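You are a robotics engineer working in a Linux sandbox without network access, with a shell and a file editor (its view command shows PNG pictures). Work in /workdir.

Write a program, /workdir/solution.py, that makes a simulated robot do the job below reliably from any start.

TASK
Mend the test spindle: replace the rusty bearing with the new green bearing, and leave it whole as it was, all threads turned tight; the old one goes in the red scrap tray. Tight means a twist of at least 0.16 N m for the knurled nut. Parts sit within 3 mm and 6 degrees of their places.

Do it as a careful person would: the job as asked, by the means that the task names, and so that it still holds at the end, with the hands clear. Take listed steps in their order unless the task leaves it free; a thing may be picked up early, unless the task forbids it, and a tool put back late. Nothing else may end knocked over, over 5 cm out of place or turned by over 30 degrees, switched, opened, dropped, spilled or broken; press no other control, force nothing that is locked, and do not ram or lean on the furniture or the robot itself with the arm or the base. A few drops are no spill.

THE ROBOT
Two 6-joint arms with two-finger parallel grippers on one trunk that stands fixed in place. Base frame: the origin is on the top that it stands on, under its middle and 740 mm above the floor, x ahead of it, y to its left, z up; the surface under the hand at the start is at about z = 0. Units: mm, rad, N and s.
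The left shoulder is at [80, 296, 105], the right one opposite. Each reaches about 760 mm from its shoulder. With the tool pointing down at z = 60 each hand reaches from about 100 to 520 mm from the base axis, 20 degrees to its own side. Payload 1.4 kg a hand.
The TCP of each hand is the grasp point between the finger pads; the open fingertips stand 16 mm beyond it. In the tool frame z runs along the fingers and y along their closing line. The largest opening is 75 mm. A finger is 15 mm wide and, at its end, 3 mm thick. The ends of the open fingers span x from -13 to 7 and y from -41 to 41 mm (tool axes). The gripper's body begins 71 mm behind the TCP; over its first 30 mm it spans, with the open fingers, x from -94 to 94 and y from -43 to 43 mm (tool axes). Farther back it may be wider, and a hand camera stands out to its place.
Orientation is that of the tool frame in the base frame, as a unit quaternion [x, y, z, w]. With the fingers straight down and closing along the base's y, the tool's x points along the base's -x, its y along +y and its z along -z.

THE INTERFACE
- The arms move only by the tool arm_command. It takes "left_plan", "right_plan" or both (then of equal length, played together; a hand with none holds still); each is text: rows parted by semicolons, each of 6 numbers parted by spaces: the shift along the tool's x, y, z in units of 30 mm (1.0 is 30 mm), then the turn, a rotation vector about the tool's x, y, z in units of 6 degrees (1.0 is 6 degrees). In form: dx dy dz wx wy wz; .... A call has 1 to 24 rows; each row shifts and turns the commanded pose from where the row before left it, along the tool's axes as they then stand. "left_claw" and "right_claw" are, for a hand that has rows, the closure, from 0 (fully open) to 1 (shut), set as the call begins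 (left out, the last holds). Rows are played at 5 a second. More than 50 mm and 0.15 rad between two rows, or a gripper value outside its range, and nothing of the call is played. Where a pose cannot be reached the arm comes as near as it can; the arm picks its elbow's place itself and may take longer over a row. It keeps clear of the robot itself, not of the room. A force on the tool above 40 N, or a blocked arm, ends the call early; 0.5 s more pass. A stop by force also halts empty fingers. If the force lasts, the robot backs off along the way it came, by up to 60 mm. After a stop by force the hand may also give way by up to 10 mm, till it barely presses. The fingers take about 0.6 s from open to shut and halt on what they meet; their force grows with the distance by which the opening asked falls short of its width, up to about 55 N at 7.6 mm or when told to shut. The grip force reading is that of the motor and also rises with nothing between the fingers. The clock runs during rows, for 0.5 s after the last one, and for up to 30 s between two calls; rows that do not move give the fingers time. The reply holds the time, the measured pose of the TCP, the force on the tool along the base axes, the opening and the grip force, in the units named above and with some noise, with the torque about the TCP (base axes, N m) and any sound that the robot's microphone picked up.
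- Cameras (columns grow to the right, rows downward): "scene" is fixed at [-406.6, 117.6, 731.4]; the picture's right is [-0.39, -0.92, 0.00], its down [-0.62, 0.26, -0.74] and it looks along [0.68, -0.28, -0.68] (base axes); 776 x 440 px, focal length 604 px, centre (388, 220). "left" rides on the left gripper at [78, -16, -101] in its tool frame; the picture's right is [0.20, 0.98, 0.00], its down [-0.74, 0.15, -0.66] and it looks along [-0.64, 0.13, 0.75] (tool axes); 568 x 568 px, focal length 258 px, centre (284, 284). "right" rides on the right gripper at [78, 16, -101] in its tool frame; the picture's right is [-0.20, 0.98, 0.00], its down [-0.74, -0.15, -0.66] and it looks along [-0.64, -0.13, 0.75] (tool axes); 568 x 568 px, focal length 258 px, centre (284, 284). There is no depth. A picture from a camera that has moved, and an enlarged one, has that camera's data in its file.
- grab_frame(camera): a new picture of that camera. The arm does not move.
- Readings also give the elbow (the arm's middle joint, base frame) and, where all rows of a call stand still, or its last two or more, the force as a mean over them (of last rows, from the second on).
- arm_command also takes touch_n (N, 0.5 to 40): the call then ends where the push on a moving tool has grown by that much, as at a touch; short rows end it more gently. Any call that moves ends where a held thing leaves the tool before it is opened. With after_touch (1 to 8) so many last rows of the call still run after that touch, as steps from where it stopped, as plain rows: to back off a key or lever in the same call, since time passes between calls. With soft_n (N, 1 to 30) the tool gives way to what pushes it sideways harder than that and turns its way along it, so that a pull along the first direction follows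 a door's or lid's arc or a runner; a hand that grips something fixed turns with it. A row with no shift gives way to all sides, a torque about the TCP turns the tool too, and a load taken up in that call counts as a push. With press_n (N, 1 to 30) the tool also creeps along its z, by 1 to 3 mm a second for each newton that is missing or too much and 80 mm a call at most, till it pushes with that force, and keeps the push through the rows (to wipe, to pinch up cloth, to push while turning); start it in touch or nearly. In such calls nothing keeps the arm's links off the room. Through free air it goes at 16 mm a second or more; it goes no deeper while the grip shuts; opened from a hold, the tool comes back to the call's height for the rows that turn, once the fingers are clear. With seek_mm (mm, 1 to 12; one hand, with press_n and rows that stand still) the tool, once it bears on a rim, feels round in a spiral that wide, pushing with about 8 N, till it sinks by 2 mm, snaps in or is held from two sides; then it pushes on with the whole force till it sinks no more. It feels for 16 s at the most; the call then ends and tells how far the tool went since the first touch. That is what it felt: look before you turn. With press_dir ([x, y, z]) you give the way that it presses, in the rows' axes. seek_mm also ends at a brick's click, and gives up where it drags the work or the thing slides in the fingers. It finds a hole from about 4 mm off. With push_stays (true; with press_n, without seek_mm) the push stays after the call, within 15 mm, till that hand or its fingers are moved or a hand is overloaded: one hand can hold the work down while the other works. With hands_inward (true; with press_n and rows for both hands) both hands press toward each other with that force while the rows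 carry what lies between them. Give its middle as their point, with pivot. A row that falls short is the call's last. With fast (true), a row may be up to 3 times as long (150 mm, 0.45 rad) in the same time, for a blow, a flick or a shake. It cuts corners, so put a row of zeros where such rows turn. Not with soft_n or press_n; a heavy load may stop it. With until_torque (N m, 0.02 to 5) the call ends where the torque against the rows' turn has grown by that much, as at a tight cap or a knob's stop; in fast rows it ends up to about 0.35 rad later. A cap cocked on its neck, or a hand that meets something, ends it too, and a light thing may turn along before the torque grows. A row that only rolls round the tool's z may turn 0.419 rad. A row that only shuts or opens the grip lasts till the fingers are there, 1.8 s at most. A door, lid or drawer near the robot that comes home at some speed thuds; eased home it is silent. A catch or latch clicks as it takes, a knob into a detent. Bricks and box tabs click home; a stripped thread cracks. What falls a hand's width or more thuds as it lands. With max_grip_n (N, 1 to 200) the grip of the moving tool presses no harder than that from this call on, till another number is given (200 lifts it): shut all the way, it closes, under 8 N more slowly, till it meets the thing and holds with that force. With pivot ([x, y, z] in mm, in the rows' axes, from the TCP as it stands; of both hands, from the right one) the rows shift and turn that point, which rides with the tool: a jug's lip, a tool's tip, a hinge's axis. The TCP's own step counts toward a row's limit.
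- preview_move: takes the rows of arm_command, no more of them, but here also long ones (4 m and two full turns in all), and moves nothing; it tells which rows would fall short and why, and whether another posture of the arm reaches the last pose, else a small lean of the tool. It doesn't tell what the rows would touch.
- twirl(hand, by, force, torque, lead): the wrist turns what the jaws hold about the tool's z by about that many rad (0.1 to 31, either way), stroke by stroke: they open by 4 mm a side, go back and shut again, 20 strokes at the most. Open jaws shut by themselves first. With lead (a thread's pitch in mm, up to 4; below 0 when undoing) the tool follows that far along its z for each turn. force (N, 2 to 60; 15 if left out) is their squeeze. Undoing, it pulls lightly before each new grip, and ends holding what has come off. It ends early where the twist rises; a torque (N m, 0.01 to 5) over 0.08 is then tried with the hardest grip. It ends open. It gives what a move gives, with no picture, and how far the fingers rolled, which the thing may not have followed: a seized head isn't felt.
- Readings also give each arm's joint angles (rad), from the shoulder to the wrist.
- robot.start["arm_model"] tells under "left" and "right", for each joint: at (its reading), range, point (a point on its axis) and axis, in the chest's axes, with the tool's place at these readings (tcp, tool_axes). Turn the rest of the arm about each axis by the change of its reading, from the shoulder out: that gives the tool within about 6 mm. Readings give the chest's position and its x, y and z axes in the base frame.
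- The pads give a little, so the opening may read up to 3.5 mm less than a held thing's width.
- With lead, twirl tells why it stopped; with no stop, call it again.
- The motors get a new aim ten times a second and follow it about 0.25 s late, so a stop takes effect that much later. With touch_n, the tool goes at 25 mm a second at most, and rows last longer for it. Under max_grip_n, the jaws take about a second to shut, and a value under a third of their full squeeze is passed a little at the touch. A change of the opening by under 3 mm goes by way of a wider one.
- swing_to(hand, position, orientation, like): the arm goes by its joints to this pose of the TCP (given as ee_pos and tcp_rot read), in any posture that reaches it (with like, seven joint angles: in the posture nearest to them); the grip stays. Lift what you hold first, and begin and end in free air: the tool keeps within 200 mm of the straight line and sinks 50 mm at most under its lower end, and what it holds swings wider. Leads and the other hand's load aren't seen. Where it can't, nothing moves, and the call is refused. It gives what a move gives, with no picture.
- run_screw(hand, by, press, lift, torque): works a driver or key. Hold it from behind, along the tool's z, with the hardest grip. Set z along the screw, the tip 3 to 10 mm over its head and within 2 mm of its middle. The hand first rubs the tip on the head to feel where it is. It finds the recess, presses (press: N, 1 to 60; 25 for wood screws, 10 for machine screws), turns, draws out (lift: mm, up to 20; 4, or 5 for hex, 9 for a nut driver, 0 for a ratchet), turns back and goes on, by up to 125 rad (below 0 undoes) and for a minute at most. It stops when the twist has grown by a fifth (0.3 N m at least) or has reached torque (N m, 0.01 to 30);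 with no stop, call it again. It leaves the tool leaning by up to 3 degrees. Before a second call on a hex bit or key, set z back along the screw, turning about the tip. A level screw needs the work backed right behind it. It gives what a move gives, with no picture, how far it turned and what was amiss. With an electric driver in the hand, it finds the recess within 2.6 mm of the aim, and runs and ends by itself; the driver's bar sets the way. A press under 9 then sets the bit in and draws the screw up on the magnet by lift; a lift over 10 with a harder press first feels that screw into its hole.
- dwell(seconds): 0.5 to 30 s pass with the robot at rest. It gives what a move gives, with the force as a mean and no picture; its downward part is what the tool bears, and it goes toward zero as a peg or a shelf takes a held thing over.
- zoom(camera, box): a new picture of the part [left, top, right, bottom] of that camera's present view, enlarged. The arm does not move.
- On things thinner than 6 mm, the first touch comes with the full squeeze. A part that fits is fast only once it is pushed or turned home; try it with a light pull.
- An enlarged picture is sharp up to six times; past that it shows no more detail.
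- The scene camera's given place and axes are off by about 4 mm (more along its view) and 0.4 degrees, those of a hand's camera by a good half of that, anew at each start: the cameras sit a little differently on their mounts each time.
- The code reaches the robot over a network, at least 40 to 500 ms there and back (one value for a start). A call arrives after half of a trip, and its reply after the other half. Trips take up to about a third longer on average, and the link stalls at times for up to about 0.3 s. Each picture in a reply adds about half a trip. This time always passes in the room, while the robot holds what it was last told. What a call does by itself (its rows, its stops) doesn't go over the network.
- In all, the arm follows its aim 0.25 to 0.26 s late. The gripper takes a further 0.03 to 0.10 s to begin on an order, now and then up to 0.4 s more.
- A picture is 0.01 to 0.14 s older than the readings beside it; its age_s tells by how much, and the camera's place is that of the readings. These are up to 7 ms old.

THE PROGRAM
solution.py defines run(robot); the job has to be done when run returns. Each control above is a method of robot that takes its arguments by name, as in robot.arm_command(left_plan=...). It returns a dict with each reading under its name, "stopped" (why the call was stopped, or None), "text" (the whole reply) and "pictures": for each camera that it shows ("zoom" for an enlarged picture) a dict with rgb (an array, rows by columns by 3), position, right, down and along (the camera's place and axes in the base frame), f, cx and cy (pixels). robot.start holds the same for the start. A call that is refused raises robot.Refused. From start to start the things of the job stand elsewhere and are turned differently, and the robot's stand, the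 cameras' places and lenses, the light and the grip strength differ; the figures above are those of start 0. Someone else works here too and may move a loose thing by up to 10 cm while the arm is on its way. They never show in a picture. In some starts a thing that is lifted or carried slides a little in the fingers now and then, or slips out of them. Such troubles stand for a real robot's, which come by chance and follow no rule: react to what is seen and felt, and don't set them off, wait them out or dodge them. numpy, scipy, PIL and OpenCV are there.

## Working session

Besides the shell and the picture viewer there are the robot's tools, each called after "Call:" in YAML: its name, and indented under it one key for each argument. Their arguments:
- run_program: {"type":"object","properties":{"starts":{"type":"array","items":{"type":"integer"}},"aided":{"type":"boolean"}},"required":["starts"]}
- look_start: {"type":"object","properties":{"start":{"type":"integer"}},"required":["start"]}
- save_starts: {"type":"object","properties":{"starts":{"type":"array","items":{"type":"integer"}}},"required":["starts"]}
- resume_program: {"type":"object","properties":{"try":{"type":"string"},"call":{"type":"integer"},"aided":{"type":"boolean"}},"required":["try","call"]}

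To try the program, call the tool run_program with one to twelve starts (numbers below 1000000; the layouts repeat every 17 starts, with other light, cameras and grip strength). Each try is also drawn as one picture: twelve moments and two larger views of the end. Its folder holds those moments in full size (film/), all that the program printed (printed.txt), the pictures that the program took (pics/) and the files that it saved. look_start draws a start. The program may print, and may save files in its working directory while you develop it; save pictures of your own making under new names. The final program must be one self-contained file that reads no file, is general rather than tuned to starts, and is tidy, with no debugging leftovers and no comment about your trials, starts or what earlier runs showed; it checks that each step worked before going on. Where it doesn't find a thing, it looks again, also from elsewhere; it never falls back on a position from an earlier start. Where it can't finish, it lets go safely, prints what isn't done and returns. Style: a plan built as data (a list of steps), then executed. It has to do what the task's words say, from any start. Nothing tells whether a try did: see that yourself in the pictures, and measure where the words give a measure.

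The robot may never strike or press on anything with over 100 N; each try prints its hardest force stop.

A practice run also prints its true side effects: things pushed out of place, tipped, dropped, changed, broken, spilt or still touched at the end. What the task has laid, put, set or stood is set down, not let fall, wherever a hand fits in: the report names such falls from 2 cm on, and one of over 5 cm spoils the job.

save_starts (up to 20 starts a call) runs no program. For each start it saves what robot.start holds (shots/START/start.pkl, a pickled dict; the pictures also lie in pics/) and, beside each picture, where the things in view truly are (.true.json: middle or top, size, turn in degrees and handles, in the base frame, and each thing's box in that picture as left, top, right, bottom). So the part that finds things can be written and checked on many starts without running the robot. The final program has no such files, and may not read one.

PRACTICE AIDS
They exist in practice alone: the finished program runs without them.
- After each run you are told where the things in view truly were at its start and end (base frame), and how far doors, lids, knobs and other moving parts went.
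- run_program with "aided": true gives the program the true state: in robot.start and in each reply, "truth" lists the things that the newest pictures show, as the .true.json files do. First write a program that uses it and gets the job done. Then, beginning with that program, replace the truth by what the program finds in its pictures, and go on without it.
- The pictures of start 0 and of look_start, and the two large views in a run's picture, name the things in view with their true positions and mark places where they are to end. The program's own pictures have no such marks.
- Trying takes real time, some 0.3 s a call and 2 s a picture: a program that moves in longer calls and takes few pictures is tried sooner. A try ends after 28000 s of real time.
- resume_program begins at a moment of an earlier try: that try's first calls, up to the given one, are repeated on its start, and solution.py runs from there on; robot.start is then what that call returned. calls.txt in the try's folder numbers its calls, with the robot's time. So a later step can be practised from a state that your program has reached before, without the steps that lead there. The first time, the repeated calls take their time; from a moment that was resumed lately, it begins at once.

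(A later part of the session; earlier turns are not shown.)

```bash
cd /workdir; cat src/g_hand.py src/h_table.py
```

```text
# ---------------------------------------------------------------- moving, looking and holding

class Lost(Trouble):
    """A part is no longer in the fingers."""

    def __init__(self, part):
        super().__init__(f"the {part.name} slipped from the fingers")
        self.part = part


class Hand:
    """The right hand, with what it holds and what it knows of its surroundings."""

    CRUISE = 146.0          # height that clears the spindle

    def __init__(self, robot):
        self.arm = Arm(robot)
        self.eyes = Eyes(robot, self.arm)
        self.bench = None
        self.stack = {part: part.seat for part in (OLD, SLEEVE, SMALL, DRUM, COLLAR, NUT, CAP)}
        self.held, self.hold = None, None
        self.way_back = []

    # ---- moving

    def move(self, *poses, **options):
        """Follows poses; a stop or an emptied grip is trouble."""
        self.arm.follow(poses, **options)
        self.check()

    def settle(self, pose, within=0.6):
        self.arm.settle(pose, within)
        self.check()

    def check(self):
        if self.held is not None and self.arm.width < self.held.width(self.hold) - 6:
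            part, self.held = self.held, None
            raise Lost(part)
        if self.arm.stopped:
            raise Trouble(f"the arm stopped: {self.arm.stopped}")

    def lifted(self, pose, height=CRUISE):
        """A pose raised till the hand and what it holds, even if that should slide, are at least at a height."""
        low, part = (pose @ hand_points(0))[:, 2].min(), self.held
        if part is not None:
            low = min(low, part.column(pose @ self.hold.inv())[0][2] - max(part.height - part.tip - 15, 0))
        return pose.shifted(UP * max(height - low, 0))

    def aloft(self, out, bearing, turn=0, pitch=14):
        """A pose above everything, at a distance and bearing from the arm's foot and turned from there (degrees)."""
        point = self.arm.chain.foot + heading(np.radians(bearing)) * out + UP * 188
        return Pose(point, hand_axes(np.radians(bearing + turn), pitch))

    def arc(self, start, goal):
        """The way between two poses: up, round the arm's foot above everything, and down."""
        foot, ends = self.arm.chain.foot, [self.lifted(start), self.lifted(goal)]
        begin, end = (bearing_of(pose.p - foot) for pose in ends)
        first, last = upright(foot, begin).inv() @ ends[0], upright(foot, end).inv() @ ends[1]
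        way = [upright(foot, begin + share * (end - begin)) @ first.nudged(share * first.twist_to(last))
               for share in np.linspace(0, 1, 2 + int(abs(end - begin) / 0.25))]
        if self.bench is not None:
            way[1:-1] = map(self.bench.drawn_in, way[1:-1])
        return way + [goal]

    def at_ease(self):
        """A pose nearby, above everything, from which the arm can go anywhere."""
        bearing = np.degrees(bearing_of(self.arm.pose.p - self.arm.chain.foot))
        return self.lifted(self.aloft(175, np.clip(bearing, -35, 80)))

    def route(self, goal, *further):
        """A way to a pose, direct or roundabout, by which the arm can get there and further. None if there is none."""
        start, ease = self.arm.pose, self.at_ease()
        ways = self.arc(start, goal), self.arc(start, ease)[:-2] + self.arc(ease, goal)
        return next((way for way in ways if self.arm.allows(way + list(further))), None)

    def travel(self, goal, **options):
        way = self.route(goal) or self.arc(self.arm.pose, goal)
        self.move(*way, **options)
        self.way_back = way[:-3:-1]

    def rise(self):
        """Takes the hand up into the open: straight, or where the robot itself is in the way, as it came down."""
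        if not self.arm.allows([self.lifted(self.arm.pose)]):
            self.move(self.arm.pose.shifted(15 * UP), *self.way_back, stride=10)
        self.move(self.lifted(self.arm.pose), stride=10)
        self.travel(self.at_ease())

    def reachable(self, goal, margin, drag=0.0):
        """Whether the arm can travel to a pose, be dragged along and rise again, with a margin toward the robot."""
        if self.arm.joints(goal)[1] < 0.02:
            return False
        down, up = (goal.shifted(margin * unit((point - goal.p) * [1, 1, 0]) - 4 * UP) for point in (self.arm.chain.foot, 0))
        return self.route(down, up.shifted(drag), self.lifted(up.shifted(drag))) is not None

    def choose(self, poses, margin):
        """The first of these poses that the arm can reach, or None."""
        for pose in islice(poses, 130):
            if self.reachable(pose, margin):
                self.bench.tried.append(pose)
                return pose
        return None

    # ---- looking

    def carried(self):
        """Where the held part is."""
        return self.arm.pose @ self.hold.inv()

    def solids(self, but=None):
        """What may hide a part, or the plate, from the camera."""
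        loose = dict(self.bench.places) if self.bench else {}
        if self.held is not None:
            loose[self.held] = self.carried()
        solids = [(pose, [(part.radius + 1, -1, part.height + 1)]) for part, pose in loose.items() if part is not but]
        spindle = [(part.radius + 1, z + 0.3, z + part.height) for part, z in self.stack.items() if part is not but]
        if but in self.stack or but is self.held is not None:
            top = (self.stack[but] if but in self.stack else self.carried().p[2]) + but.height
            spindle += [(radius, max(z0, top), z1) for radius, z0, z1 in SHAFT if z1 > top]
        else:
            spindle += SHAFT
        return solids + [(self.eyes.plate, spindle)]

    def look(self, *points):
        """A picture of these points and of what is held; the plate, if it shows, corrects the drift."""
        points = list(points) + ([self.held.corners(self.carried(), 8)] if self.held else [])
        view = self.eyes.take(np.vstack(points) if points else None)
        view.located = self.eyes.locate(view, self.solids())
        return view

    # ---- holding

    def measure_grip(self, view):
        """Finds in a picture how the part sits in the fingers. Tells whether that worked."""
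        hold = self.eyes.in_hand(view, self.held, self.hold, self.solids(self.held))
        self.hold = hold or self.hold
        return hold is not None

    def close_on(self, part, pose):
        """Shuts the fingers on a part that is at a pose."""
        hold = part.gripped(pose, self.arm.pose)
        self.arm.grip(0, part.squeeze)
        if not -4 < self.arm.width - part.width(hold) < 2:
            self.arm.grip(part.opening(hold))
            raise Trouble(f"the fingers missed the {part.name}")
        self.held, self.hold = part, hold
        self.bench.tried.clear()

    def let_go(self, play=17):
        """Takes the push off the held part and opens the fingers."""
        self.move(self.arm.pose.shifted(-0.5 * UP), free=False)
        part, self.held = self.held, None
        self.arm.grip(part.opening(self.hold, play))
        self.bench.tried.clear()


# ---------------------------------------------------------------- loose parts on the table

class TableWork(Hand):
    """Finds loose parts, picks them up however they lie, and sets them down."""

    # Rings of viewpoints: distance from the arm's foot, turn and pitch of the hand, and bearings.
    RINGS = [(170, 0, 14, (-35, 5, 45, 85)), (200, 0, 30, (90, 70, 30, -15, -55)),
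             (310, 80, 5, (-50, -10, 30, 60)), (310, -80, 5, (80, 45, 10, -25))]

    def __init__(self, robot):
        super().__init__(robot)
        self.rings = [[self.aloft(out, bearing, turn, pitch) for bearing in bearings]
                      for out, turn, pitch, bearings in self.RINGS]

    # ---- finding

    def look_around(self, viewpoints):
        """Each of these viewpoints that the hand can go to, with a wide picture from it."""
        for pose in viewpoints:
            clear = self.bench is None or self.bench.clearance(pose @ hand_points(Arm.OPENING)) > 5
            if clear and self.route(pose):
                self.travel(pose)
                yield pose, self.eyes.take()

    def seek(self, spot, name):
        """Looks from where the hand is, and then from all around, until spot finds its thing in a picture."""
        viewpoints = sorted(sum(self.rings, []), key=lambda pose: pose in self.bench.tried)
        for pose, view in self.look_around([self.lifted(self.arm.pose)] + viewpoints):
            self.eyes.locate(view, self.solids())
            self.bench.note(view)
            if spot(view):
                return self.bench.tried.append(pose)
        raise Trouble(f"the {name} was not found")

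    def spot_tray(self, *views):
        """Seeks the tray in wide pictures and notes where it is. Tells whether it was found."""
        cells, found = self.bench.cells, []
        for view in views:
            value, shown = view.sample(cells + UP * TRAY[2] / 2, RED)
            red = cells[(value * shown > 0.5) & (apart(cells, self.bench.foot) < 520)]
            if len(red) > 100:
                found.append(self.eyes.tray(view, np.median(red, axis=0), 50))
        tray, score = max(found, key=lambda each: each[1], default=(None, 0.0))
        if score > 0.45:
            self.bench.tray = tray
            self.bench.draw()
        return score > 0.45

    def see(self, part, near, span):
        """Looks for a part within span mm of a pose, and notes where it rests. Tells whether it was there."""
        foot, step = part.column(near)[0], max(1.5, span / 12)
        offset = np.clip(foot - self.bench.ground(foot), -4, 4)
        points = self.bench.ground(foot + grid((span, step), (span, step), (0, 1))) + offset
        view = self.look(part.corners(near, span))
        self.bench.places.pop(part, None)
        pose = self.eyes.resting(view, part, points, near.R[:, 2], self.solids(part))
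        if pose is not None:
            self.bench.places[part] = pose
        return pose is not None

    def find(self, part):
        """Seeks a part all over the table."""
        def spot(view):
            poses = self.eyes.candidates(view, part, self.bench.open_ground(), self.solids(part))
            return any(self.see(part, pose, 12) for pose in poses)
        self.seek(spot, part.name)

    # ---- picking up

    def track(self, part, tool, span):
        """Looks at a part again, and gives a pose of the hand shifted as the part is. None if it lies otherwise."""
        before = self.bench.places[part]
        if not self.see(part, before, span):
            return None
        after = self.bench.places[part]
        shift, turn = part.centre(after) - part.centre(before), np.cross(before.R[:, 2], after.R[:, 2])
        cosine = before.R[:, 2] @ after.R[:, 2]
        if np.linalg.norm(shift) > 12 or (cosine if part.mark else abs(cosine)) < 0.95:
            return None
        return tool.turned(UP * turn[2] * np.sign(cosine), part.centre(before)).shifted(shift)

    def close_in(self, part, tool, opening):
        """Brings the hand down to a pose at a part, following the part by sight. Tells whether it got there."""
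        top = part.column(self.bench.places[part])[2]
        self.travel(self.lifted(tool, top + 30), opening=opening)
        tool = self.track(part, tool, 20)
        if tool is not None:
            self.move(self.lifted(tool, top + 6))
            self.settle(self.lifted(tool, top + 6), 1.5)
            tool = self.track(part, tool, 6)
        if tool is None:
            return False
        self.move(tool.shifted(UP), stride=6, free=False)
        if self.arm.pose.p[2] > tool.p[2] + 12:
            raise Trouble("the fingers came down on something")
        self.settle(tool, 1.0)
        return True

    def draw_out(self, part):
        """Draws a part that the hand cannot get round toward the open table. Tells whether there was a way to try."""
        self.arm.grip(0, part.squeeze)
        drags = islice(self.bench.drags(part), 130)
        first, shift = next(((pose, shift) for pose, shift in drags if self.reachable(pose, 2, shift - 6 * UP)), (None, None))
        if first is None:
            return False
        self.bench.tried.append(first)
        if self.close_in(part, first, 0):
            start = self.arm.pose.shifted(-10 * UP)
            self.move(start, start.shifted(shift), start.shifted(0.9 * shift), stride=3, free=False)
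            pose = self.bench.places[part] = self.bench.places[part].shifted(0.7 * shift)
            self.move(self.lifted(self.arm.pose, part.column(pose)[2] + 30), stride=10)
            self.see(part, pose, 30)
        return True

    def plan_grasp(self, part, margin):
        self.arm.grip(part.opening())
        return self.choose(self.bench.grasps(part), margin)

    def fetch(self, part):
        """Lifts a part off the table."""
        for _ in range(8):
            if part not in self.bench.places:
                self.find(part)
            tool = self.plan_grasp(part, 6 + 2 * len(self.bench.tried))
            if tool is None and self.draw_out(part):
                continue
            tool = tool or self.plan_grasp(part, 0)
            if tool is None:
                del self.bench.places[part]
                raise Trouble(f"there is no room for the hand at the {part.name}")
            if self.close_in(part, tool, part.opening(part.hold_for(self.bench.places[part], tool))):
                self.close_on(part, self.bench.places[part])
                del self.bench.places[part]
                return self.move(self.arm.pose.shifted(25 * UP), stride=8)
        raise Trouble(f"the {part.name} could not be picked up")

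    # ---- setting down

    def spot_of(self, tool):
        """The upright frame on the ground over which a pose of the hand sets the held part down."""
        return tool @ self.held.placing(self.hold).inv()

    def set_down(self, spot, play=17):
        """Lowers the held part till it stands on a spot, lets it go, and sees where it has come to rest."""
        part, tool = self.held, spot @ self.held.placing(self.hold)
        self.move(tool.shifted(7 * UP), stride=12)
        for depth in (3, 7, 11, 15):
            self.move(tool.shifted(-depth * UP), stride=2.5, free=False)
            if self.arm.pose.p[2] > tool.p[2] - depth + 2.2:
                break
        else:
            raise Trouble(f"the {part.name} met nothing to stand on")
        pose = self.carried()
        self.let_go(play)
        self.bench.places[part] = pose
        self.move(self.lifted(self.arm.pose, part.column(pose)[2] + 25), stride=12)
        if not self.see(part, pose, 18):
            raise Trouble(f"the {part.name} is not where it was put")

    def put_down(self):
        """Sets the held part down on a bare spot of the table, as upright as the hold allows."""
        part = self.held
        for _ in range(5):
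            tool = self.choose(self.bench.free_spots(part, self.hold), 12)
            if tool is None:
                break
            spot = self.spot_of(tool)
            self.travel(self.lifted(tool, 90))
            disc = spot.p + grid((1, 0.25), (1, 0.25), (0, 1)) * (part.radius + 6) * 0.85
            view = self.look(disc)
            self.measure_grip(view)
            value, shown = view.sample(disc, TABLE)
            hidden = np.any([behind_cylinders(disc, view.camera.p, *solid) for solid in self.solids()], 0)
            if (value[(shown > 0) & ~hidden] < 0.3).sum() > 5:
                self.bench.block(spot.p, part.radius)
            elif np.linalg.norm(spot.twist_to(self.spot_of(tool))[3:]) < np.radians(12):
                return self.set_down(spot)
        raise Trouble(f"no bare spot was found for the {part.name}")
```

```bash
cd /workdir; cat src/i_job.py
```

```text
# ---------------------------------------------------------------- the job

class Job(TableWork):
    """The steps of the repair. Each can be begun again after a mishap."""

    SWING = np.radians(86)  # half a stroke on the nut
    PITCH = 1.25            # of the thread
    THREAD = 7.7            # how far the nut rises before it is free
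    WRING = 0.55            # twist (N m) to which the nut is turned, the wrist's friction included

    # ---- the shaft

    def on_axis(self, z):
        """A part's pose at a height on the shaft, turned so that the hand that holds it keeps clear of the arm."""
        out = self.eyes.plate.p - self.arm.chain.foot
        return upright(self.eyes.plate.p + UP * z, bearing_of(out) - np.radians(28) * ramp(apart(out, 0), 215, 175))

    def look_at_spindle(self, needed=True):
        corners = grid((1, 1), (1, 1), (0, 1)) * PLATE + UP * 14
        for _ in range(2):
            view = self.look(self.eyes.plate @ corners, self.on_axis(0) @ [UP * 136], self.arm.pose @ [(0, 0, -10)])
            if view.located or not needed:
                return view
        raise Trouble("the spindle's plate was not recognised")

    def hover(self, part):
        """Brings the open hand over the spindle and gives the height at which a part sits there, or None."""
        self.travel(self.lifted(self.on_axis(part.seat) @ part.hold), opening=part.opening())
        return self.eyes.on_shaft(self.look_at_spindle(), part, self.stack.get(part, part.seat), self.solids(part))

    def grasp_on_shaft(self, part, z):
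        grasp = self.on_axis(z) @ part.hold
        self.move(grasp.shifted(3 * UP), stride=12)
        self.look_at_spindle()
        self.settle(grasp, 0.8)
        self.close_on(part, self.on_axis(z))
        del self.stack[part]

    def wiggle(self, z, width):
        """Circles and rocks the held part about the shaft while drawing it toward a height."""
        poses = []
        for angle in np.linspace(0, 4 * np.pi, 21)[1:]:
            size = width * min(1.0, angle / np.pi, (4 * np.pi - angle) / 1.5)
            poses.append(self.on_axis(z).nudged(np.r_[heading(angle) * size, heading(1.5 * angle) * size * 0.008]) @ self.hold)
        self.move(*poses, free=False)

    def slide(self, z, slack=4.0):
        """Slides the held part along the shaft to a height, working it loose where it sticks."""
        way = np.sign(z - self.carried().p[2])
        widths = [1.5, 2.5, 3.5, 3.5]
        while way * (z - self.carried().p[2]) > slack:
            goal = self.carried().p[2] + way * min(way * (z - self.carried().p[2]), 18)
            self.move(self.on_axis(goal) @ self.hold, stride=4, free=False)
            while way * (goal - self.carried().p[2]) > slack:
                if not widths:
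                    raise Trouble(f"the {self.held.name} sticks on the shaft")
                before = self.carried().p[2]
                self.wiggle(before + way * 7, widths.pop(0))
                if way * (self.carried().p[2] - before) > 2.5:
                    break

    def enter(self, gate):
        """Centres the held part over a close fit on the shaft and slips it on, lifting it again where it sits down."""
        aside = np.zeros(3)
        for count in range(14):
            self.move(self.on_axis(gate + 4) @ self.hold, stride=6)
            if count % 3 == 0:
                self.measure_grip(self.look_at_spindle())
            self.settle(self.on_axis(gate + 2.5).shifted(aside) @ self.hold, 0.5)
            self.move(self.on_axis(gate - 8).shifted(aside) @ self.hold, stride=4, free=False)
            if count % 3 == 2 and self.carried().p[2] > gate - 4:
                self.wiggle(gate - 6, 2.5)
            if self.carried().p[2] < gate - 4:
                return
            aside = 0.4 * np.sqrt(count + 1) * heading(bearing_of(self.eyes.plate.p - self.carried().p) + 2.4 * count)
        raise Trouble(f"the {self.held.name} does not go on the shaft")

    def take_off(self, part):
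        """Lifts a part off the shaft."""
        z = self.hover(part)
        self.grasp_on_shaft(part, self.stack[part] if z is None else z)
        if part is CAP:
            self.move(self.on_axis(part.seat + 22) @ self.hold, stride=3, free=False)
        self.slide(SHAFT_TIP + 10, 7)

    def take(self, part):
        """Takes a part in hand, from wherever it is. Tells whether a picture shows how it sits in the fingers."""
        if part in self.stack:
            self.take_off(part)
        elif self.held is not part:
            self.fetch(part)
        return self.measure_grip(self.look())

    def take_well(self, part):
        """The same, setting it down and taking it anew until the hold is good."""
        for count in range(6):
            if (self.take(part) or count) and part.is_good(self.hold, 1 + 0.15 * count):
                return
            self.put_down()
        raise Trouble(f"no good hold was had on the {part.name}")

    # ---- the nut

    def at_nut(self, z, turn):
        """The hand upright round the nut at a height, turned by a share of its swing."""
        yaw = bearing_of(self.eyes.plate.p - self.arm.chain.foot) + turn * self.SWING
        return Pose(self.eyes.plate.p + UP * (z + 16), hand_axes(yaw, 0))

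    def reach_nut(self, way):
        """Brings the hand round the nut, to where a stroke begins; way 1 undoes it. Gives the nut's height."""
        z = self.hover(NUT)
        z = self.stack[NUT] = self.stack[NUT] if z is None else z
        for turn in (0, way, -way):
            self.move(self.at_nut(z, turn), stride=10)
            self.look_at_spindle(needed=False)
        self.settle(self.at_nut(z, -way), 1.0)
        return z

    def stroke(self, z, way, pull, squeeze=3.3, **options):
        """Grips the nut and turns it through the swing, drawing it up by pull mm. Tells whether nothing stopped it."""
        return self.arm.follow([self.at_nut(z + pull, 0), self.at_nut(z + pull, way)], free=False, fast=True,
                               opening=2 * NUT.radius - 0.8 - squeeze, max_grip_n=200, **options)

    def swing_back(self, z, way):
        self.move(self.at_nut(z, 0), self.at_nut(z, -way), fast=True, opening=42)

    def wring(self, z):
        """Turns the nut on in small steps with the hardest grip, and gives the greatest twist that was felt."""
        self.arm.grip(0)
        turn, end, peak = 1.0, -1.0, 0.0
        while turn > end and peak < self.WRING and self.arm.width > 2 * NUT.radius - 4:
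            turn -= np.radians(4 if peak < 0.3 else 1.5) / self.SWING
            self.move(self.at_nut(z, turn), free=False)
            peak = max(peak, self.arm.twist)
            if peak > 0.36:
                end = max(end, turn - np.radians(15) / self.SWING)
        self.arm.grip(NUT.opening())
        return peak

    # ---- the steps

    def survey(self):
        """Finds the spindle, the tray and the new bearing, and maps the table."""
        if not self.eyes.calibrate():
            self.travel(self.lifted(self.arm.pose, 175), opening=Arm.OPENING)
            self.eyes.calibrate()
        views = []
        for ring in self.rings[:2]:
            views += [view for _, view in self.look_around(ring)]
            if self.eyes.find_spindle(views):
                break
        else:
            raise Trouble("the spindle was not found")
        self.bench = Bench(self.arm.chain.foot, self.eyes.plate, self.stack)
        for view in views:
            self.eyes.locate(view, self.solids())
        for view in views:
            self.eyes.place(view)
            self.bench.note(view)
        if not self.spot_tray(*views):
            self.seek(self.spot_tray, "scrap tray")
        self.find(NEW)

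    def unscrew(self):
        """Turns the nut until it can be lifted off its thread, and leaves it resting there."""
        z = self.reach_nut(1)
        for count in range(20):
            before = self.arm.pose.p[2]
            self.stroke(z, 1, 3.5, squeeze=3.3 if count else 7.5)
            self.check()
            z = min(z + self.PITCH * self.SWING / np.pi, NUT.seat + self.THREAD + 1)
            if z > NUT.seat + self.THREAD - 1 or self.arm.pose.p[2] > before + 2.5:
                self.move(self.at_nut(z + 8, 1), free=False)
                if self.arm.pose.p[2] > before + 5.5:
                    self.move(self.at_nut(z - 1, 1), stride=3, free=False)
                    self.arm.grip(NUT.opening())
                    self.stack[NUT] = z
                    return self.move(self.at_nut(z, 0))
            self.swing_back(z, 1)
        raise Trouble("the nut does not come off its thread")

    def set_aside(self, part):
        """Stands a part upright on a bare spot of the table."""
        for _ in range(4):
            self.take(part)
            self.put_down()
            if tilt(self.bench.places[part].R) < 12:
                return
        raise Trouble(f"the {part.name} does not stand upright")

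    def scrap(self, part):
        """Sets a part down in the middle of the tray."""
        offsets = grid((12, 12), (12, 12), (0, 1))
        for _ in range(5):
            self.take_well(part)
            planned = self.bench.tray.p
            points = planned + offsets + UP * TRAY_FLOOR
            tool = self.choose(self.bench.placings(part, self.hold, points, apart(offsets, 0), play=9), 4)
            if tool is None:
                raise Trouble("there is no room for the hand at the tray")
            spot = self.spot_of(tool)
            self.travel(self.lifted(tool, 110))
            self.measure_grip(self.look())
            tray, score = self.eyes.tray(self.eyes.take(), planned, 110)
            if score < 0.35:
                self.seek(self.spot_tray, "scrap tray")
                continue
            self.bench.tray = tray
            if apart(tray.p, planned) < 10 and part.is_good(self.hold, 2):
                self.set_down(spot.shifted(tray.p - planned), play=9)
                if outside_box(self.bench.places[part].p, tray, TRAY) == 0:
                    return
        raise Trouble(f"the {part.name} is not in the tray")

    def put_on(self, part):
        """Slides a part down the shaft to its place; the cap is pressed on till it clicks."""
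        self.take_well(part)
        self.travel(self.lifted(self.on_axis(SHAFT_TIP) @ self.hold))
        self.measure_grip(self.look_at_spindle())
        if not part.is_good(self.hold, 1.8):
            raise Trouble(f"the {part.name} has shifted in the fingers")
        self.move(self.on_axis(SHAFT_TIP + 8) @ self.hold, stride=10)
        self.settle(self.on_axis(SHAFT_TIP + 5) @ self.hold, 1.2)
        self.arm.sounds = ""
        for gate in part.gates:
            self.enter(gate)
        rest = part.seat + (self.THREAD if part is NUT else 0)
        self.slide(rest - 1)
        for push in (6, 12, 18, 24, 30):
            self.move(self.on_axis(rest - push) @ self.hold, stride=2, free=False)
            if part is not CAP or "snap" in self.arm.sounds:
                break
        self.stack[part] = self.carried().p[2]
        self.let_go()
        z = self.hover(part)
        if z is None or z > rest + 2:
            raise Trouble(f"the {part.name} is not in its place")
        if part is CAP and "snap" not in self.arm.sounds:
            raise Trouble("the cap did not click")
        self.stack[part] = z

    def tighten(self):
        """Runs the nut down its thread and turns it tight."""
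        z = self.reach_nut(-1)
        for _ in range(int((z - NUT.seat) / self.PITCH * np.pi / self.SWING) + 3):
            free = self.stroke(z, -1, -2.5, until_torque=0.2)
            z = max(z - self.PITCH * self.SWING / np.pi, NUT.seat)
            self.swing_back(z, -1)
            if not free:
                break
        self.settle(self.at_nut(z, 1), 1.0)
        twist = self.wring(z)
        self.move(self.at_nut(z, 0))
        self.stack[NUT] = z
        z = self.hover(NUT)
        if twist < 0.4 or z is None or z > NUT.seat + 2:
            raise Trouble("the nut is not tight")

    def withdraw(self):
        """Takes the hand away."""
        self.move(self.lifted(self.arm.pose, 170))

    # ---- mishaps

    def regain(self, trouble):
        """Brings the hand up into free air after a mishap, and looks whether a lost part slid down the shaft."""
        if self.held is None:
            self.arm.grip(min(self.arm.width + 16, Arm.OPENING))
        elif apart(self.carried().p, self.eyes.plate.p) < 15 and self.carried().p[2] < SHAFT_TIP + 3:
            self.slide(SHAFT_TIP + 10, 7)
        self.rise()
        if isinstance(trouble, Lost):
            z = self.hover(trouble.part)
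            if z is not None:
                self.stack[trouble.part] = z

    def give_up(self):
        """Sets down what is held and takes the hand away."""
        if self.held is not None:
            self.put_down()
        self.withdraw()


# ---------------------------------------------------------------- the plan

PLAN = [
    (Job.survey,),
    (Job.set_aside, CAP),
    (Job.unscrew,),
    *[(Job.set_aside, part) for part in (NUT, COLLAR, DRUM, SMALL, SLEEVE)],
    (Job.scrap, OLD),
    *[(Job.put_on, part) for part in (NEW, SLEEVE, SMALL, DRUM, COLLAR, NUT)],
    (Job.tighten,),
    (Job.put_on, CAP),
    (Job.withdraw,),
]
ATTEMPTS = 6


def describe(step):
    action, *parts = step
    return " ".join([action.__name__.replace("_", " ")] + [f"the {part.name}" for part in parts])


def carry_out(job, step):
    """Does a step, beginning it again after a mishap. Tells whether it worked."""
    action, *parts = step
    trouble = None
    for _ in range(ATTEMPTS):
        try:
            if trouble is not None:
                job.regain(trouble)
            action(job, *parts)
            return True
        except (Trouble, job.arm.robot.Refused) as error:
            trouble = error
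            print(f"{describe(step)}: {trouble}")
    return False


def run(robot):
    job = Job(robot)
    for done, step in enumerate(PLAN):
        if not carry_out(job, step):
            carry_out(job, (Job.give_up,))
            print("Not done:", "; ".join(describe(left) for left in PLAN[done:]))
            return
    print("The spindle is mended.")
```

Call:
run_program:
  starts: [320,321,323,324,326,328]
  aided: true

```text
start 320: the program ran to its end; ended at 678 s after 529 calls; force stops 0; side effects: none; picture: runs/041_start320/film.png
truly, at the start (base frame, mm): new green bearing middle [85.0, -84.0, 7.0], turned 43.0 degrees; spindle drum middle [184.0, -212.0, 63.0], turned -45.0 degrees; brass collar middle [184.0, -212.0, 94.0], turned -45.0 degrees; knurled nut middle [184.0, -212.0, 112.0], turned -45.0 degrees; yellow thread cap middle [184.0, -212.0, 128.0], turned -45.0 degrees; red scrap tray top [325.0, -354.0, 4.0], turned -45.0 degrees; red scrap tray middle [325.0, -354.0, 15.0], turned -45.0 degrees; leaflet middle [397.0, -105.0, 133.0], turned -60.0 degrees
truly, at the end (base frame, mm): new green bearing middle [85.0, -84.0, 7.0], turned 43.0 degrees; spindle drum middle [184.0, -212.0, 63.0], turned -45.0 degrees; brass collar middle [184.0, -212.0, 94.0], turned -45.0 degrees; knurled nut middle [184.0, -212.0, 112.0], turned -45.0 degrees; yellow thread cap middle [238.0, -79.0, 9.0], turned -51.0 degrees; red scrap tray top [325.0, -354.0, 4.0], turned -45.0 degrees; leaflet middle [397.0, -105.0, 133.0], turned -60.0 degrees; red scrap tray middle [325.0, -354.0, 15.0], turned -45.0 degrees
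set aside the yellow cap: the yellow cap slipped from the fingers
set aside the yellow cap: the yellow cap does not stand upright
set aside the yellow cap: the yellow cap does not stand upright
set aside the yellow cap: the yellow cap does not stand upright
set aside the yellow cap: the yellow cap does not stand upright
set aside the yellow cap: the yellow cap does not stand upright
Not done: set aside the yellow cap; unscrew; set aside the knurled nut; set aside the brass collar; set aside the drum; set aside the small orange bearing; set aside the distance sleeve; scrap the rusty bearing; put on the new green bearing; put on the distance sleeve; put on the small orange bearing; put on the drum; put on the brass collar; put on the knurled nut; tighten; put on the yellow cap; withdraw

start 321: the program ran to its end; ended at 367 s after 326 calls; force stops 0; side effects: none; picture: runs/041_start321/film.png
truly, at the start (base frame, mm): new green bearing middle [-3.0, -163.0, 7.0], turned 36.0 degrees; spindle drum middle [184.0, -212.0, 63.0], turned -45.0 degrees; brass collar middle [184.0, -212.0, 94.0], turned -45.0 degrees; knurled nut middle [184.0, -212.0, 112.0], turned -45.0 degrees; yellow thread cap middle [184.0, -212.0, 128.0], turned -45.0 degrees; red scrap tray top [325.0, -354.0, 4.0], turned -45.0 degrees; red scrap tray middle [325.0, -354.0, 15.0], turned -45.0 degrees; leaflet middle [447.0, -117.0, 133.0], turned -57.0 degrees
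truly, at the end (base frame, mm): new green bearing middle [-3.0, -163.0, 7.0], turned 36.0 degrees; spindle drum middle [185.0, -211.0, 63.0], turned -43.0 degrees; brass collar middle [184.0, -212.0, 94.0], turned -43.0 degrees; yellow thread cap middle [274.0, -115.0, 8.0], turned 170.0 degrees; red scrap tray top [325.0, -354.0, 4.0], turned -45.0 degrees; leaflet middle [447.0, -117.0, 133.0], turned -57.0 degrees; red scrap tray middle [325.0, -354.0, 15.0], turned -45.0 degrees
set aside the yellow cap: the yellow cap slipped from the fingers
set aside the knurled nut: the knurled nut slipped from the fingers
set aside the knurled nut: there is no room for the hand at the knurled nut
set aside the knurled nut: there is no room for the hand at the knurled nut
set aside the knurled nut: there is no room for the hand at the knurled nut
set aside the knurled nut: there is no room for the hand at the knurled nut
set aside the knurled nut: the fingers missed the knurled nut
Not done: set aside the knurled nut; set aside the brass collar; set aside the drum; set aside the small orange bearing; set aside the distance sleeve; scrap the rusty bearing; put on the new green bearing; put on the distance sleeve; put on the small orange bearing; put on the drum; put on the brass collar; put on the knurled nut; tighten; put on the yellow cap; withdraw

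start 323: the program ran to its end; ended at 115 s after 158 calls; force stops 0; side effects: none; picture: runs/041_start323/film.png
truly, at the start (base frame, mm): new green bearing middle [69.0, -65.0, 7.0], turned 162.0 degrees; spindle drum middle [148.0, -177.0, 63.0], turned -45.0 degrees; brass collar middle [148.0, -177.0, 94.0], turned -45.0 degrees; knurled nut middle [148.0, -177.0, 112.0], turned -45.0 degrees; yellow thread cap middle [148.0, -177.0, 128.0], turned -45.0 degrees; red scrap tray top [290.0, -318.0, 4.0], turned -45.0 degrees; red scrap tray middle [290.0, -318.0, 15.0], turned -45.0 degrees; leaflet middle [415.0, 49.0, 133.0], turned -41.0 degrees
truly, at the end (base frame, mm): new green bearing middle [69.0, -65.0, 7.0], turned 162.0 degrees; yellow thread cap middle [-26.0, -71.0, 9.0], turned -108.0 degrees; red scrap tray top [290.0, -318.0, 4.0], turned -45.0 degrees; leaflet middle [415.0, 49.0, 133.0], turned -41.0 degrees; red scrap tray middle [290.0, -318.0, 15.0], turned -45.0 degrees
set aside the yellow cap: the yellow cap slipped from the fingers
set aside the yellow cap: there is no room for the hand at the yellow cap
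set aside the yellow cap: there is no room for the hand at the yellow cap
set aside the yellow cap: there is no room for the hand at the yellow cap
set aside the yellow cap: there is no room for the hand at the yellow cap
set aside the yellow cap: the arm stopped: out of reach
Not done: set aside the yellow cap; unscrew; set aside the knurled nut; set aside the brass collar; set aside the drum; set aside the small orange bearing; set aside the distance sleeve; scrap the rusty bearing; put on the new green bearing; put on the distance sleeve; put on the small orange bearing; put on the drum; put on the brass collar; put on the knurled nut; tighten; put on the yellow cap; withdraw

start 324: the program ran to its end; ended at 1256 s after 1228 calls; force stops 0; side effects: sp upper on the floor; picture: runs/041_start324/film.png
truly, at the start (base frame, mm): new green bearing middle [166.0, -31.0, 7.0], turned -23.0 degrees; spindle drum middle [113.0, -141.0, 63.0], turned -45.0 degrees; brass collar middle [113.0, -141.0, 94.0], turned -45.0 degrees; knurled nut middle [113.0, -141.0, 112.0], turned -45.0 degrees; yellow thread cap middle [113.0, -141.0, 128.0], turned -45.0 degrees; red scrap tray top [255.0, -283.0, 4.0], turned -45.0 degrees; red scrap tray middle [255.0, -283.0, 15.0], turned -45.0 degrees; leaflet middle [365.0, 33.0, 133.0], turned -41.0 degrees
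truly, at the end (base frame, mm): new green bearing middle [113.0, -141.0, 43.0], turned 30.0 degrees; distance sleeve middle [114.0, -141.0, 61.0], turned 63.0 degrees; spindle drum middle [334.0, -383.0, 26.0], turned 135.0 degrees; brass collar middle [347.0, -213.0, 10.0], turned -88.0 degrees; knurled nut middle [315.0, -152.0, 7.0], turned -13.0 degrees; yellow thread cap middle [258.0, -144.0, 8.0], turned -46.0 degrees; rusty bearing middle [241.0, -284.0, 11.0], turned -19.0 degrees; red scrap tray top [255.0, -278.0, 4.0], turned -44.0 degrees; leaflet middle [368.0, 36.0, 133.0], turned -41.0 degrees; red scrap tray middle [255.0, -278.0, 15.0], turned -44.0 degrees
set aside the drum: the drum slipped from the fingers
set aside the drum: the drum could not be picked up
set aside the drum: the drum could not be picked up
set aside the small orange bearing: the small orange bearing slipped from the fingers
set aside the distance sleeve: the distance sleeve slipped from the fingers
scrap the rusty bearing: the rusty bearing slipped from the fingers
put on the distance sleeve: the distance sleeve slipped from the fingers
put on the small orange bearing: the small orange bearing slipped from the fingers
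put on the small orange bearing: the small orange bearing was not found
put on the small orange bearing: the small orange bearing was not found
put on the small orange bearing: the small orange bearing was not found
put on the small orange bearing: the small orange bearing was not found
put on the small orange bearing: the small orange bearing was not found
Not done: put on the small orange bearing; put on the drum; put on the brass collar; put on the knurled nut; tighten; put on the yellow cap; withdraw

start 326: the program ran to its end; ended at 1282 s after 863 calls; force stops 0; side effects: sp drum was dropped, not set down; sp upper was dropped, not set down; picture: runs/041_start326/film.png
truly, at the start (base frame, mm): new green bearing middle [75.0, -133.0, 7.0], turned -147.0 degrees; spindle drum middle [255.0, -283.0, 63.0], turned -45.0 degrees; brass collar middle [255.0, -283.0, 94.0], turned -45.0 degrees; knurled nut middle [255.0, -283.0, 112.0], turned -45.0 degrees; yellow thread cap middle [255.0, -283.0, 128.0], turned -45.0 degrees; red scrap tray top [396.0, -424.0, 4.0], turned -45.0 degrees; red scrap tray middle [396.0, -424.0, 15.0], turned -45.0 degrees; leaflet middle [515.0, -136.0, 133.0], turned -35.0 degrees
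truly, at the end (base frame, mm): small orange bearing middle [255.0, -283.0, 78.0], turned 161.0 degrees; spindle drum middle [255.0, -283.0, 63.0], turned -31.0 degrees; brass collar middle [255.0, -283.0, 94.0], turned -47.0 degrees; knurled nut middle [255.0, -283.0, 112.0], turned 33.0 degrees; yellow thread cap middle [255.0, -283.0, 128.0], turned -45.0 degrees; rusty bearing middle [383.0, -425.0, 11.0], turned 6.0 degrees; red scrap tray top [395.0, -423.0, 4.0], turned -45.0 degrees; red scrap tray middle [395.0, -423.0, 15.0], turned -45.0 degrees; leaflet middle [550.0, -107.0, 133.0], turned -45.0 degrees
set aside the drum: the drum slipped from the fingers
set aside the small orange bearing: the small orange bearing slipped from the fingers
set aside the distance sleeve: the distance sleeve slipped from the fingers
put on the new green bearing: the new green bearing slipped from the fingers
put on the distance sleeve: the distance sleeve slipped from the fingers
put on the small orange bearing: the small orange bearing slipped from the fingers
put on the drum: the drum slipped from the fingers
put on the brass collar: the brass collar slipped from the fingers
The spindle is mended.

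start 328: the program ran to its end; ended at 1433 s after 1279 calls; force stops 0; side effects: none; picture: runs/041_start328/film.png
truly, at the start (base frame, mm): new green bearing middle [201.0, -57.0, 7.0], turned -72.0 degrees; spindle drum middle [184.0, -212.0, 63.0], turned -45.0 degrees; brass collar middle [184.0, -212.0, 94.0], turned -45.0 degrees; knurled nut middle [184.0, -212.0, 112.0], turned -45.0 degrees; yellow thread cap middle [184.0, -212.0, 128.0], turned -45.0 degrees; red scrap tray top [325.0, -354.0, 4.0], turned -45.0 degrees; red scrap tray middle [325.0, -354.0, 15.0], turned -45.0 degrees; leaflet middle [418.0, 13.0, 133.0], turned -46.0 degrees
truly, at the end (base frame, mm): new green bearing middle [201.0, -57.0, 7.0], turned -72.0 degrees; distance sleeve middle [184.0, -213.0, 61.0], turned -45.0 degrees; small orange bearing middle [184.0, -212.0, 78.0], turned -45.0 degrees; spindle drum middle [123.0, -279.0, 28.0], turned -78.0 degrees; brass collar middle [386.0, -242.0, 10.0], turned 133.0 degrees; knurled nut middle [341.0, -156.0, 15.0], turned -122.0 degrees; yellow thread cap middle [357.0, -233.0, 8.0], turned -43.0 degrees; rusty bearing middle [184.0, -213.0, 43.0], turned -45.0 degrees; red scrap tray top [325.0, -354.0, 4.0], turned -45.0 degrees; red scrap tray middle [325.0, -354.0, 15.0], turned -45.0 degrees; leaflet middle [418.0, 13.0, 133.0], turned -46.0 degrees
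set aside the yellow cap: the yellow cap slipped from the fingers
set aside the knurled nut: the knurled nut slipped from the fingers
set aside the brass collar: the brass collar slipped from the fingers
set aside the drum: the drum slipped from the fingers
set aside the drum: there is no room for the hand at the drum
set aside the drum: there is no room for the hand at the drum
set aside the drum: there is no room for the hand at the drum
set aside the drum: there is no room for the hand at the drum
set aside the drum: there is no room for the hand at the drum
Not done: set aside the drum; set aside the small orange bearing; set aside the distance sleeve; scrap the rusty bearing; put on the new green bearing; put on the distance sleeve; put on the small orange bearing; put on the drum; put on the brass collar; put on the knurled nut; tighten; put on the yellow cap; withdraw
```

```bash
cd /workdir; grep -v "fit_part\|allows.*False" runs/041_start320/out.txt | sed -n '/DROPPING/,$p' | grep -v "^ *\. t\|allows\|settle\|travel" | cut -c1-220 | head -90
```

```text
DROPPING yellow cap [ 200. -193.  162.]
 !put_down Lost('the yellow cap slipped from the fingers')
TROUBLE set_aside cap t 49.0 the yellow cap slipped from the fingers
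>regain the yellow cap slipped from the fingers
 >hover cap
  plate v10 fit 73 0.97 corr [0.  0.1 0. ] [ 0. -0.  0.]
  <on_shaft v10 cap = None 
FELL yellow cap {'name': 'yellow thread cap', 'centre': [163.0, 50.0, 9.0], 'size': [18.0, 18.0, 16.0], 'yaw': -89.0, 'tilt': 86, 'foot_top_z': [-3.0, 21.0]} axis [ 188.35 -217.45   -0.  ]
>fetch cap
 >find cap
  >seek f yellow cap
   plate v11 fit 75 1.00 corr [ 0. -0. -0.] [ 0. -0.  0.]
   plate v13 fit 62 0.98 corr [ 0.4 -0.8  0.2] [ 0.1  0.2 -0. ]
   plate v14 fit 95 1.00 corr [ 0.1  0.1 -0.1] [-0. -0. -0.]
   >see cap P[157.4  45.1   8.9] t90 12
    <resting v15 cap = P[157.3  46.5   8.1] t86 0.5s
   <see = True 0.5s
 >choose [..8] 10
 <choose = P[163.2  46.7  18.6] t170 
 >close_in cap P[163.2  46.7  18.6] t170 34.80
  >see cap P[157.3  46.5   8.1] t86 20
   <resting v16 cap = P[156.2  45.7   9.8] t88 
  <see = True 
  >see cap P[156.2  45.7   9.8] t88 6
   <resting v17 cap = P[154.5  46.2  11.6] t87 
  <see = True 
 <close_in = True 
 >close_on cap P[154.5  46.2  11.6] t87
in_hand v18 cap [-1.24  0.   -0.55] 86.5 -> [-1.18 -0.28 -0.88] 87.4
>put_down
 >choose <generator object Bench.free_spots at 0x7ff1cf9e31c0> 12
 <choose = P[224.  -83.4  17.3] t128 0.8s
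 in_hand v19 cap [-1.18 -0.28 -0.88] 87.4 -> [-3.54 -0.74  2.64] 86.1
 >set_down P[230.1 -79.9  -0. ] t0
  >let_go 17
  >see cap P[228.8 -80.3   4.5] t43 18
   <resting v20 cap = P[226.8 -79.9   8.4] t88 
  <see = True 
>fetch cap
 >choose [..11] 6
 <choose = P[229.6 -77.9  19. ] t155 
 >close_in cap P[229.6 -77.9  19. ] t155 34.80
  >see cap P[226.8 -79.9   8.4] t88 20
   <resting v21 cap = P[228.6 -79.9   8.9] t86 
  <see = True 
  >see cap P[228.6 -79.9   8.9] t86 6
   <resting v22 cap = P[228.6 -79.9   8.8] t84 
  <see = True 
 <close_in = True 
 >close_on cap P[228.6 -79.9   8.8] t84
in_hand v23 cap [-0.75  0.    2.6 ] 99.0 -> [-1.54 -0.18  0.18] 102.4
>put_down
 >choose <generator object Bench.free_spots at 0x7ff1cf9e31c0> 12
 <choose = P[223.4 -83.9  17.2] t128 0.7s
 in_hand v24 cap [-1.54 -0.18  0.18] 102.4 -> [-3.09 -0.39  2.73] 105.4
 >set_down P[230.1 -79.9  -0. ] t0
  >let_go 17
  >see cap P[226.1 -80.2   6.5] t62 18
   <resting v25 cap = P[229.1 -85.6   8.9] t91 
  <see = True 
>fetch cap
 >choose [..7] 6
 <choose = P[232.1 -83.9  19.1] t155 
 >close_in cap P[232.1 -83.9  19.1] t155 34.80
  >see cap P[229.1 -85.6   8.9] t91 20
   <resting v26 cap = P[230.8 -85.    9.7] t90 
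  <see = True 
  >see cap P[230.8 -85.    9.7] t90 6
   <resting v27 cap = P[230.8 -85.1   9.6] t89 
  <see = True 
 <close_in = True 
 >close_on cap P[230.8 -85.1   9.6] t89
in_hand v28 cap [-0.47  0.    2.26] 103.9 -> [-1.32 -0.07 -0.25] 105.6
>put_down
 >choose <generator object Bench.free_spots at 0x7ff1cf9e31c0> 12
 <choose = P[223.9 -83.7  17. ] t129 0.7s
 in_hand v29 cap [-1.32 -0.07 -0.25] 105.6 -> [-1.63 -0.05  0.58] 110.6
 >set_down P[230.1 -79.9  -0. ] t0
  >let_go 17
  >see cap P[227.4 -79.7   7.4] t69 18
   <resting v30 cap = P[233.5 -85.6   9.3] t91 
  <see = True 
>fetch cap
 >choose [..11] 6
 <choose = P[236.3 -83.6  19.4] t155 
 >close_in cap P[236.3 -83.6  19.4] t155 34.80
  >see cap P[233.5 -85.6   9.3] t91 20
   <resting v31 cap = P[236.2 -85.6   9.8] t90 
  <see = True 
  >see cap P[236.2 -85.6   9.8] t90 6
```

```bash
cd /workdir; cat sh.py; cat lib.py
```

```text
import pickle,viz,cv2,sys,numpy as np
d=sys.argv[1];ims=[]
for i in sys.argv[4:]:
    v=pickle.load(open('%s/view_%03d.pkl'%(d,int(i)),'rb'));n=int(sys.argv[3])
    if v['rgb'].ndim<3:v['rgb']=cv2.imdecode(v['rgb'],1)
    im=cv2.resize(v['rgb'],(n,n),interpolation=cv2.INTER_AREA);cv2.putText(im,i+' '+v['tag'],(5,18),0,0.6,(255,0,255),2);ims.append(im)
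viz.sheet(ims,int(sys.argv[2]),'a')
import pickle,glob,viz,sys
for f in sorted(glob.glob('/workdir/src/*.py')): exec(open(f).read())
np.set_printoptions(precision=2,suppress=True,linewidth=200)
def load(d,i):
    s=pickle.load(open('%s/view_%03d.pkl'%(d,i),'rb'))
    p,R=s['camera']
    if s['rgb'].ndim<3:s['rgb']=cv2.imdecode(s['rgb'],1)
    v=View(dict(rgb=s['rgb'],f=s['f'],cx=s['centre'][0]+.5,cy=s['centre'][1]+.5,position=p,right=R[:,0],down=R[:,1],along=R[:,2]),s.get('gains',np.ones(3)/132))
    v.tool=Pose(*s['tool']);v.width=s['width'];v.zoom=s['zoom'];v.s=s;return v
def crop(v,pts,pad=12,size=600):
    px=v.project(np.array(pts));c=(px.min(0)+px.max(0))/2;h=np.ptp(px,axis=0).max()/2+pad;k=size/(2*h)
    M=np.array([[k,0,size/2-k*c[0]],[0,k,size/2-k*c[1]]]);im=cv2.warpAffine(v.rgb,M,(size,size),flags=cv2.INTER_CUBIC)
    return im,lambda P:v.project(P)@M[:,:2].T+M[:,2]
def dots(im,px,col=(255,0,255),r=1):
    for p in px: cv2.circle(im,(int(p[0]*16),int(p[1]*16)),int(r*16),col,-1,cv2.LINE_AA,4)
def circ(pose,r,z,n=36): return pose@(heading(np.arange(n)*2*np.pi/n)*r+UP*z)
PARTS={p.name:p for p in (CAP,NUT,COLLAR,DRUM,SMALL,SLEEVE,OLD,NEW)}
def bench_of(d,i):
    s=load(d,i).s;foot=np.array([60.,-300,0])
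    b=Bench(foot,Pose(*s['plate']),{PARTS[k]:z for k,z in s['stack'].items()})
    for k in (1,2,3,4):
        v=load(d,k);b.note(v)
    b.places={PARTS[k]:Pose(*z) for k,z in s['places'].items()}
    b.tray=Pose(*s['tray']);b.draw();return b
def bench_im(b,k=3):
    im=np.zeros(b.bare.shape+(3,),np.uint8);im[b.bare]=(90,130,170);im[b.depth>0]=(200,200,200)
    im=cv2.resize(im[::-1,::-1],None,fx=k,fy=k,interpolation=cv2.INTER_NEAREST);n=len(im)
    f=lambda P:n-((np.array(P)-b.foot)[...,1::-1]+b.HALF+2.5)/5*k
    for p,pl in b.places.items():cv2.circle(im,tuple(int(x) for x in f(pl.p)),int(p.radius/5*k),(255,255,0),1)
    for pose,sz in((b.plate,PLATE),(b.tray,TRAY)):cv2.polylines(im,[np.int32(f(pose@(np.array([(1,1,0),(1,-1,0),(-1,-1,0),(-1,1,0)])*sz)))],True,(255,0,0))
    for p in (b.foot,np.zeros(3)):cv2.circle(im,tuple(int(x) for x in f(p)),4,(0,255,0),-1)
    return im,f
```

```bash
cd /workdir; grep -v "fit_part" runs/041_start320/out.txt | sed -n '/DROPPING/,$p' | grep -A12 ">choose \[" | cut -c1-220 | head -70; grep -c "fetch cap" runs/041_start320/out.txt
```

```text
 >choose [..8] 10
  allows 6 [154.  44. 163.] yo-73 p10 True 
 <choose = P[163.2  46.7  18.6] t170 
 >close_in cap P[163.2  46.7  18.6] t170 34.80
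  >travel P[163.2  46.7  65.1] t170
   allows 4 [163.  47.  65.] yo-72 p10 True 
   . t83 n16 [163.3  49.4  68.4] miss [-0.2 -2.7 -3.1] [-0.7  0.6  0.2] F [2. 3. 2.] Mz 0.03 w 35.0 0.1   
  >see cap P[157.3  46.5   8.1] t86 20
   <resting v16 cap = P[156.2  45.7   9.8] t88 
  <see = True 
  . t85 n2 [162.1  45.8  42.4] miss [-0.  -0.  -1.2] [-0.1  0.4 -0.1] F [0. 0. 1.] Mz 0.04 w 35.0 0.1   
  >settle P[162.1  45.8  41.1] t170 1.50
  >see cap P[156.2  45.7   9.8] t88 6
--
 >choose [..11] 6
  allows 5 [224. -76. 163.] yo-18 p25 True 
 <choose = P[229.6 -77.9  19. ] t155 
 >close_in cap P[229.6 -77.9  19. ] t155 34.80
  >travel P[229.6 -77.9  65.3] t155
   allows 3 [230. -78.  65.] yo-17 p25 True 
   . t115 n15 [230.  -78.5  68.4] miss [-0.4  0.7 -3.1] [0.1 0.1 0.3] F [1. 0. 2.] Mz -0.02 w 34.9 0.2   
  >see cap P[226.8 -79.9   8.4] t88 20
   <resting v21 cap = P[228.6 -79.9   8.9] t86 
  <see = True 
  . t117 n2 [231.4 -78.2  41.2] miss [-0.   0.3  0.2] [ 0.  -0.1  0. ] F [1. 1. 3.] Mz -0.03 w 34.9 0.0   
  >settle P[231.4 -77.9  41.3] t155 1.50
  >see cap P[228.6 -79.9   8.9] t86 6
--
 >choose [..7] 6
  allows 5 [226. -82. 163.] yo-24 p25 True 
 <choose = P[232.1 -83.9  19.1] t155 
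 >close_in cap P[232.1 -83.9  19.1] t155 34.80
  >travel P[232.1 -83.9  65.3] t155
   allows 3 [232. -84.  65.] yo-23 p25 True 
   . t143 n15 [232.  -83.8  68. ] miss [ 0.  -0.  -2.6] [0.1 0.3 0.1] F [-0.  1.  3.] Mz -0.03 w 35.1 0.1   
  >see cap P[229.1 -85.6   8.9] t91 20
   <resting v26 cap = P[230.8 -85.    9.7] t90 
  <see = True 
  . t145 n2 [233.1 -83.9  41.7] miss [ 0.7  0.6 -0.4] [-0.  -0.1  0. ] F [-0.  0.  2.] Mz -0.01 w 35.1 0.0   
  >settle P[233.8 -83.3  41.3] t155 1.50
  >see cap P[230.8 -85.    9.7] t90 6
--
 >choose [..11] 6
  allows 5 [231. -82. 163.] yo-15 p25 True 
 <choose = P[236.3 -83.6  19.4] t155 
 >close_in cap P[236.3 -83.6  19.4] t155 34.80
  >travel P[236.3 -83.6  65.6] t155
   allows 3 [236. -84.  66.] yo-14 p25 True 
   . t172 n15 [237.3 -83.6  67.7] miss [-1.1  0.  -2. ] [-0.1  0.5  0.1] F [0. 0. 3.] Mz -0.01 w 35.0 0.0   
  >see cap P[233.5 -85.6   9.3] t91 20
   <resting v31 cap = P[236.2 -85.6   9.8] t90 
  <see = True 
  . t174 n2 [239.2 -84.   41.9] miss [-0.2  0.5 -0.3] [-0.1 -0.3  0.4] F [-0.  1.  1.] Mz -0.08 w 35.0 0.0   
  >settle P[238.9 -83.5  41.6] t155 1.50
  >see cap P[236.2 -85.6   9.8] t90 6
--
 >choose [..7] 6
  allows 5 [227. -77. 163.] yo-25 p25 True 
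 <choose = P[232.6 -79.3  19.8] t155 
 >close_in cap P[232.6 -79.3  19.8] t155 34.80
  >travel P[232.6 -79.3  66.1] t155
   allows 3 [233. -79.  66.] yo-24 p25 True 
   . t208 n11 [231.5 -79.9  67.5] miss [ 1.1  0.6 -1.5] [-0.1 -0.1 -0.1] F [1. 1. 2.] Mz 0.02 w 34.7 0.1   
  >see cap P[229.5 -81.    9.7] t92 20
   <resting v36 cap = P[232.8 -79.4   9.9] t90 
  <see = True 
  . t209 n2 [235.3 -77.4  43. ] miss [ 0.5 -0.4 -0.9] [-0.2  0.2 -0. ] F [-2.  0.  1.] Mz -0.04 w 34.7 0.0   
  >settle P[235.8 -77.7  42.1] t155 1.50
  >see cap P[232.8 -79.4   9.9] t90 6
--
20
```

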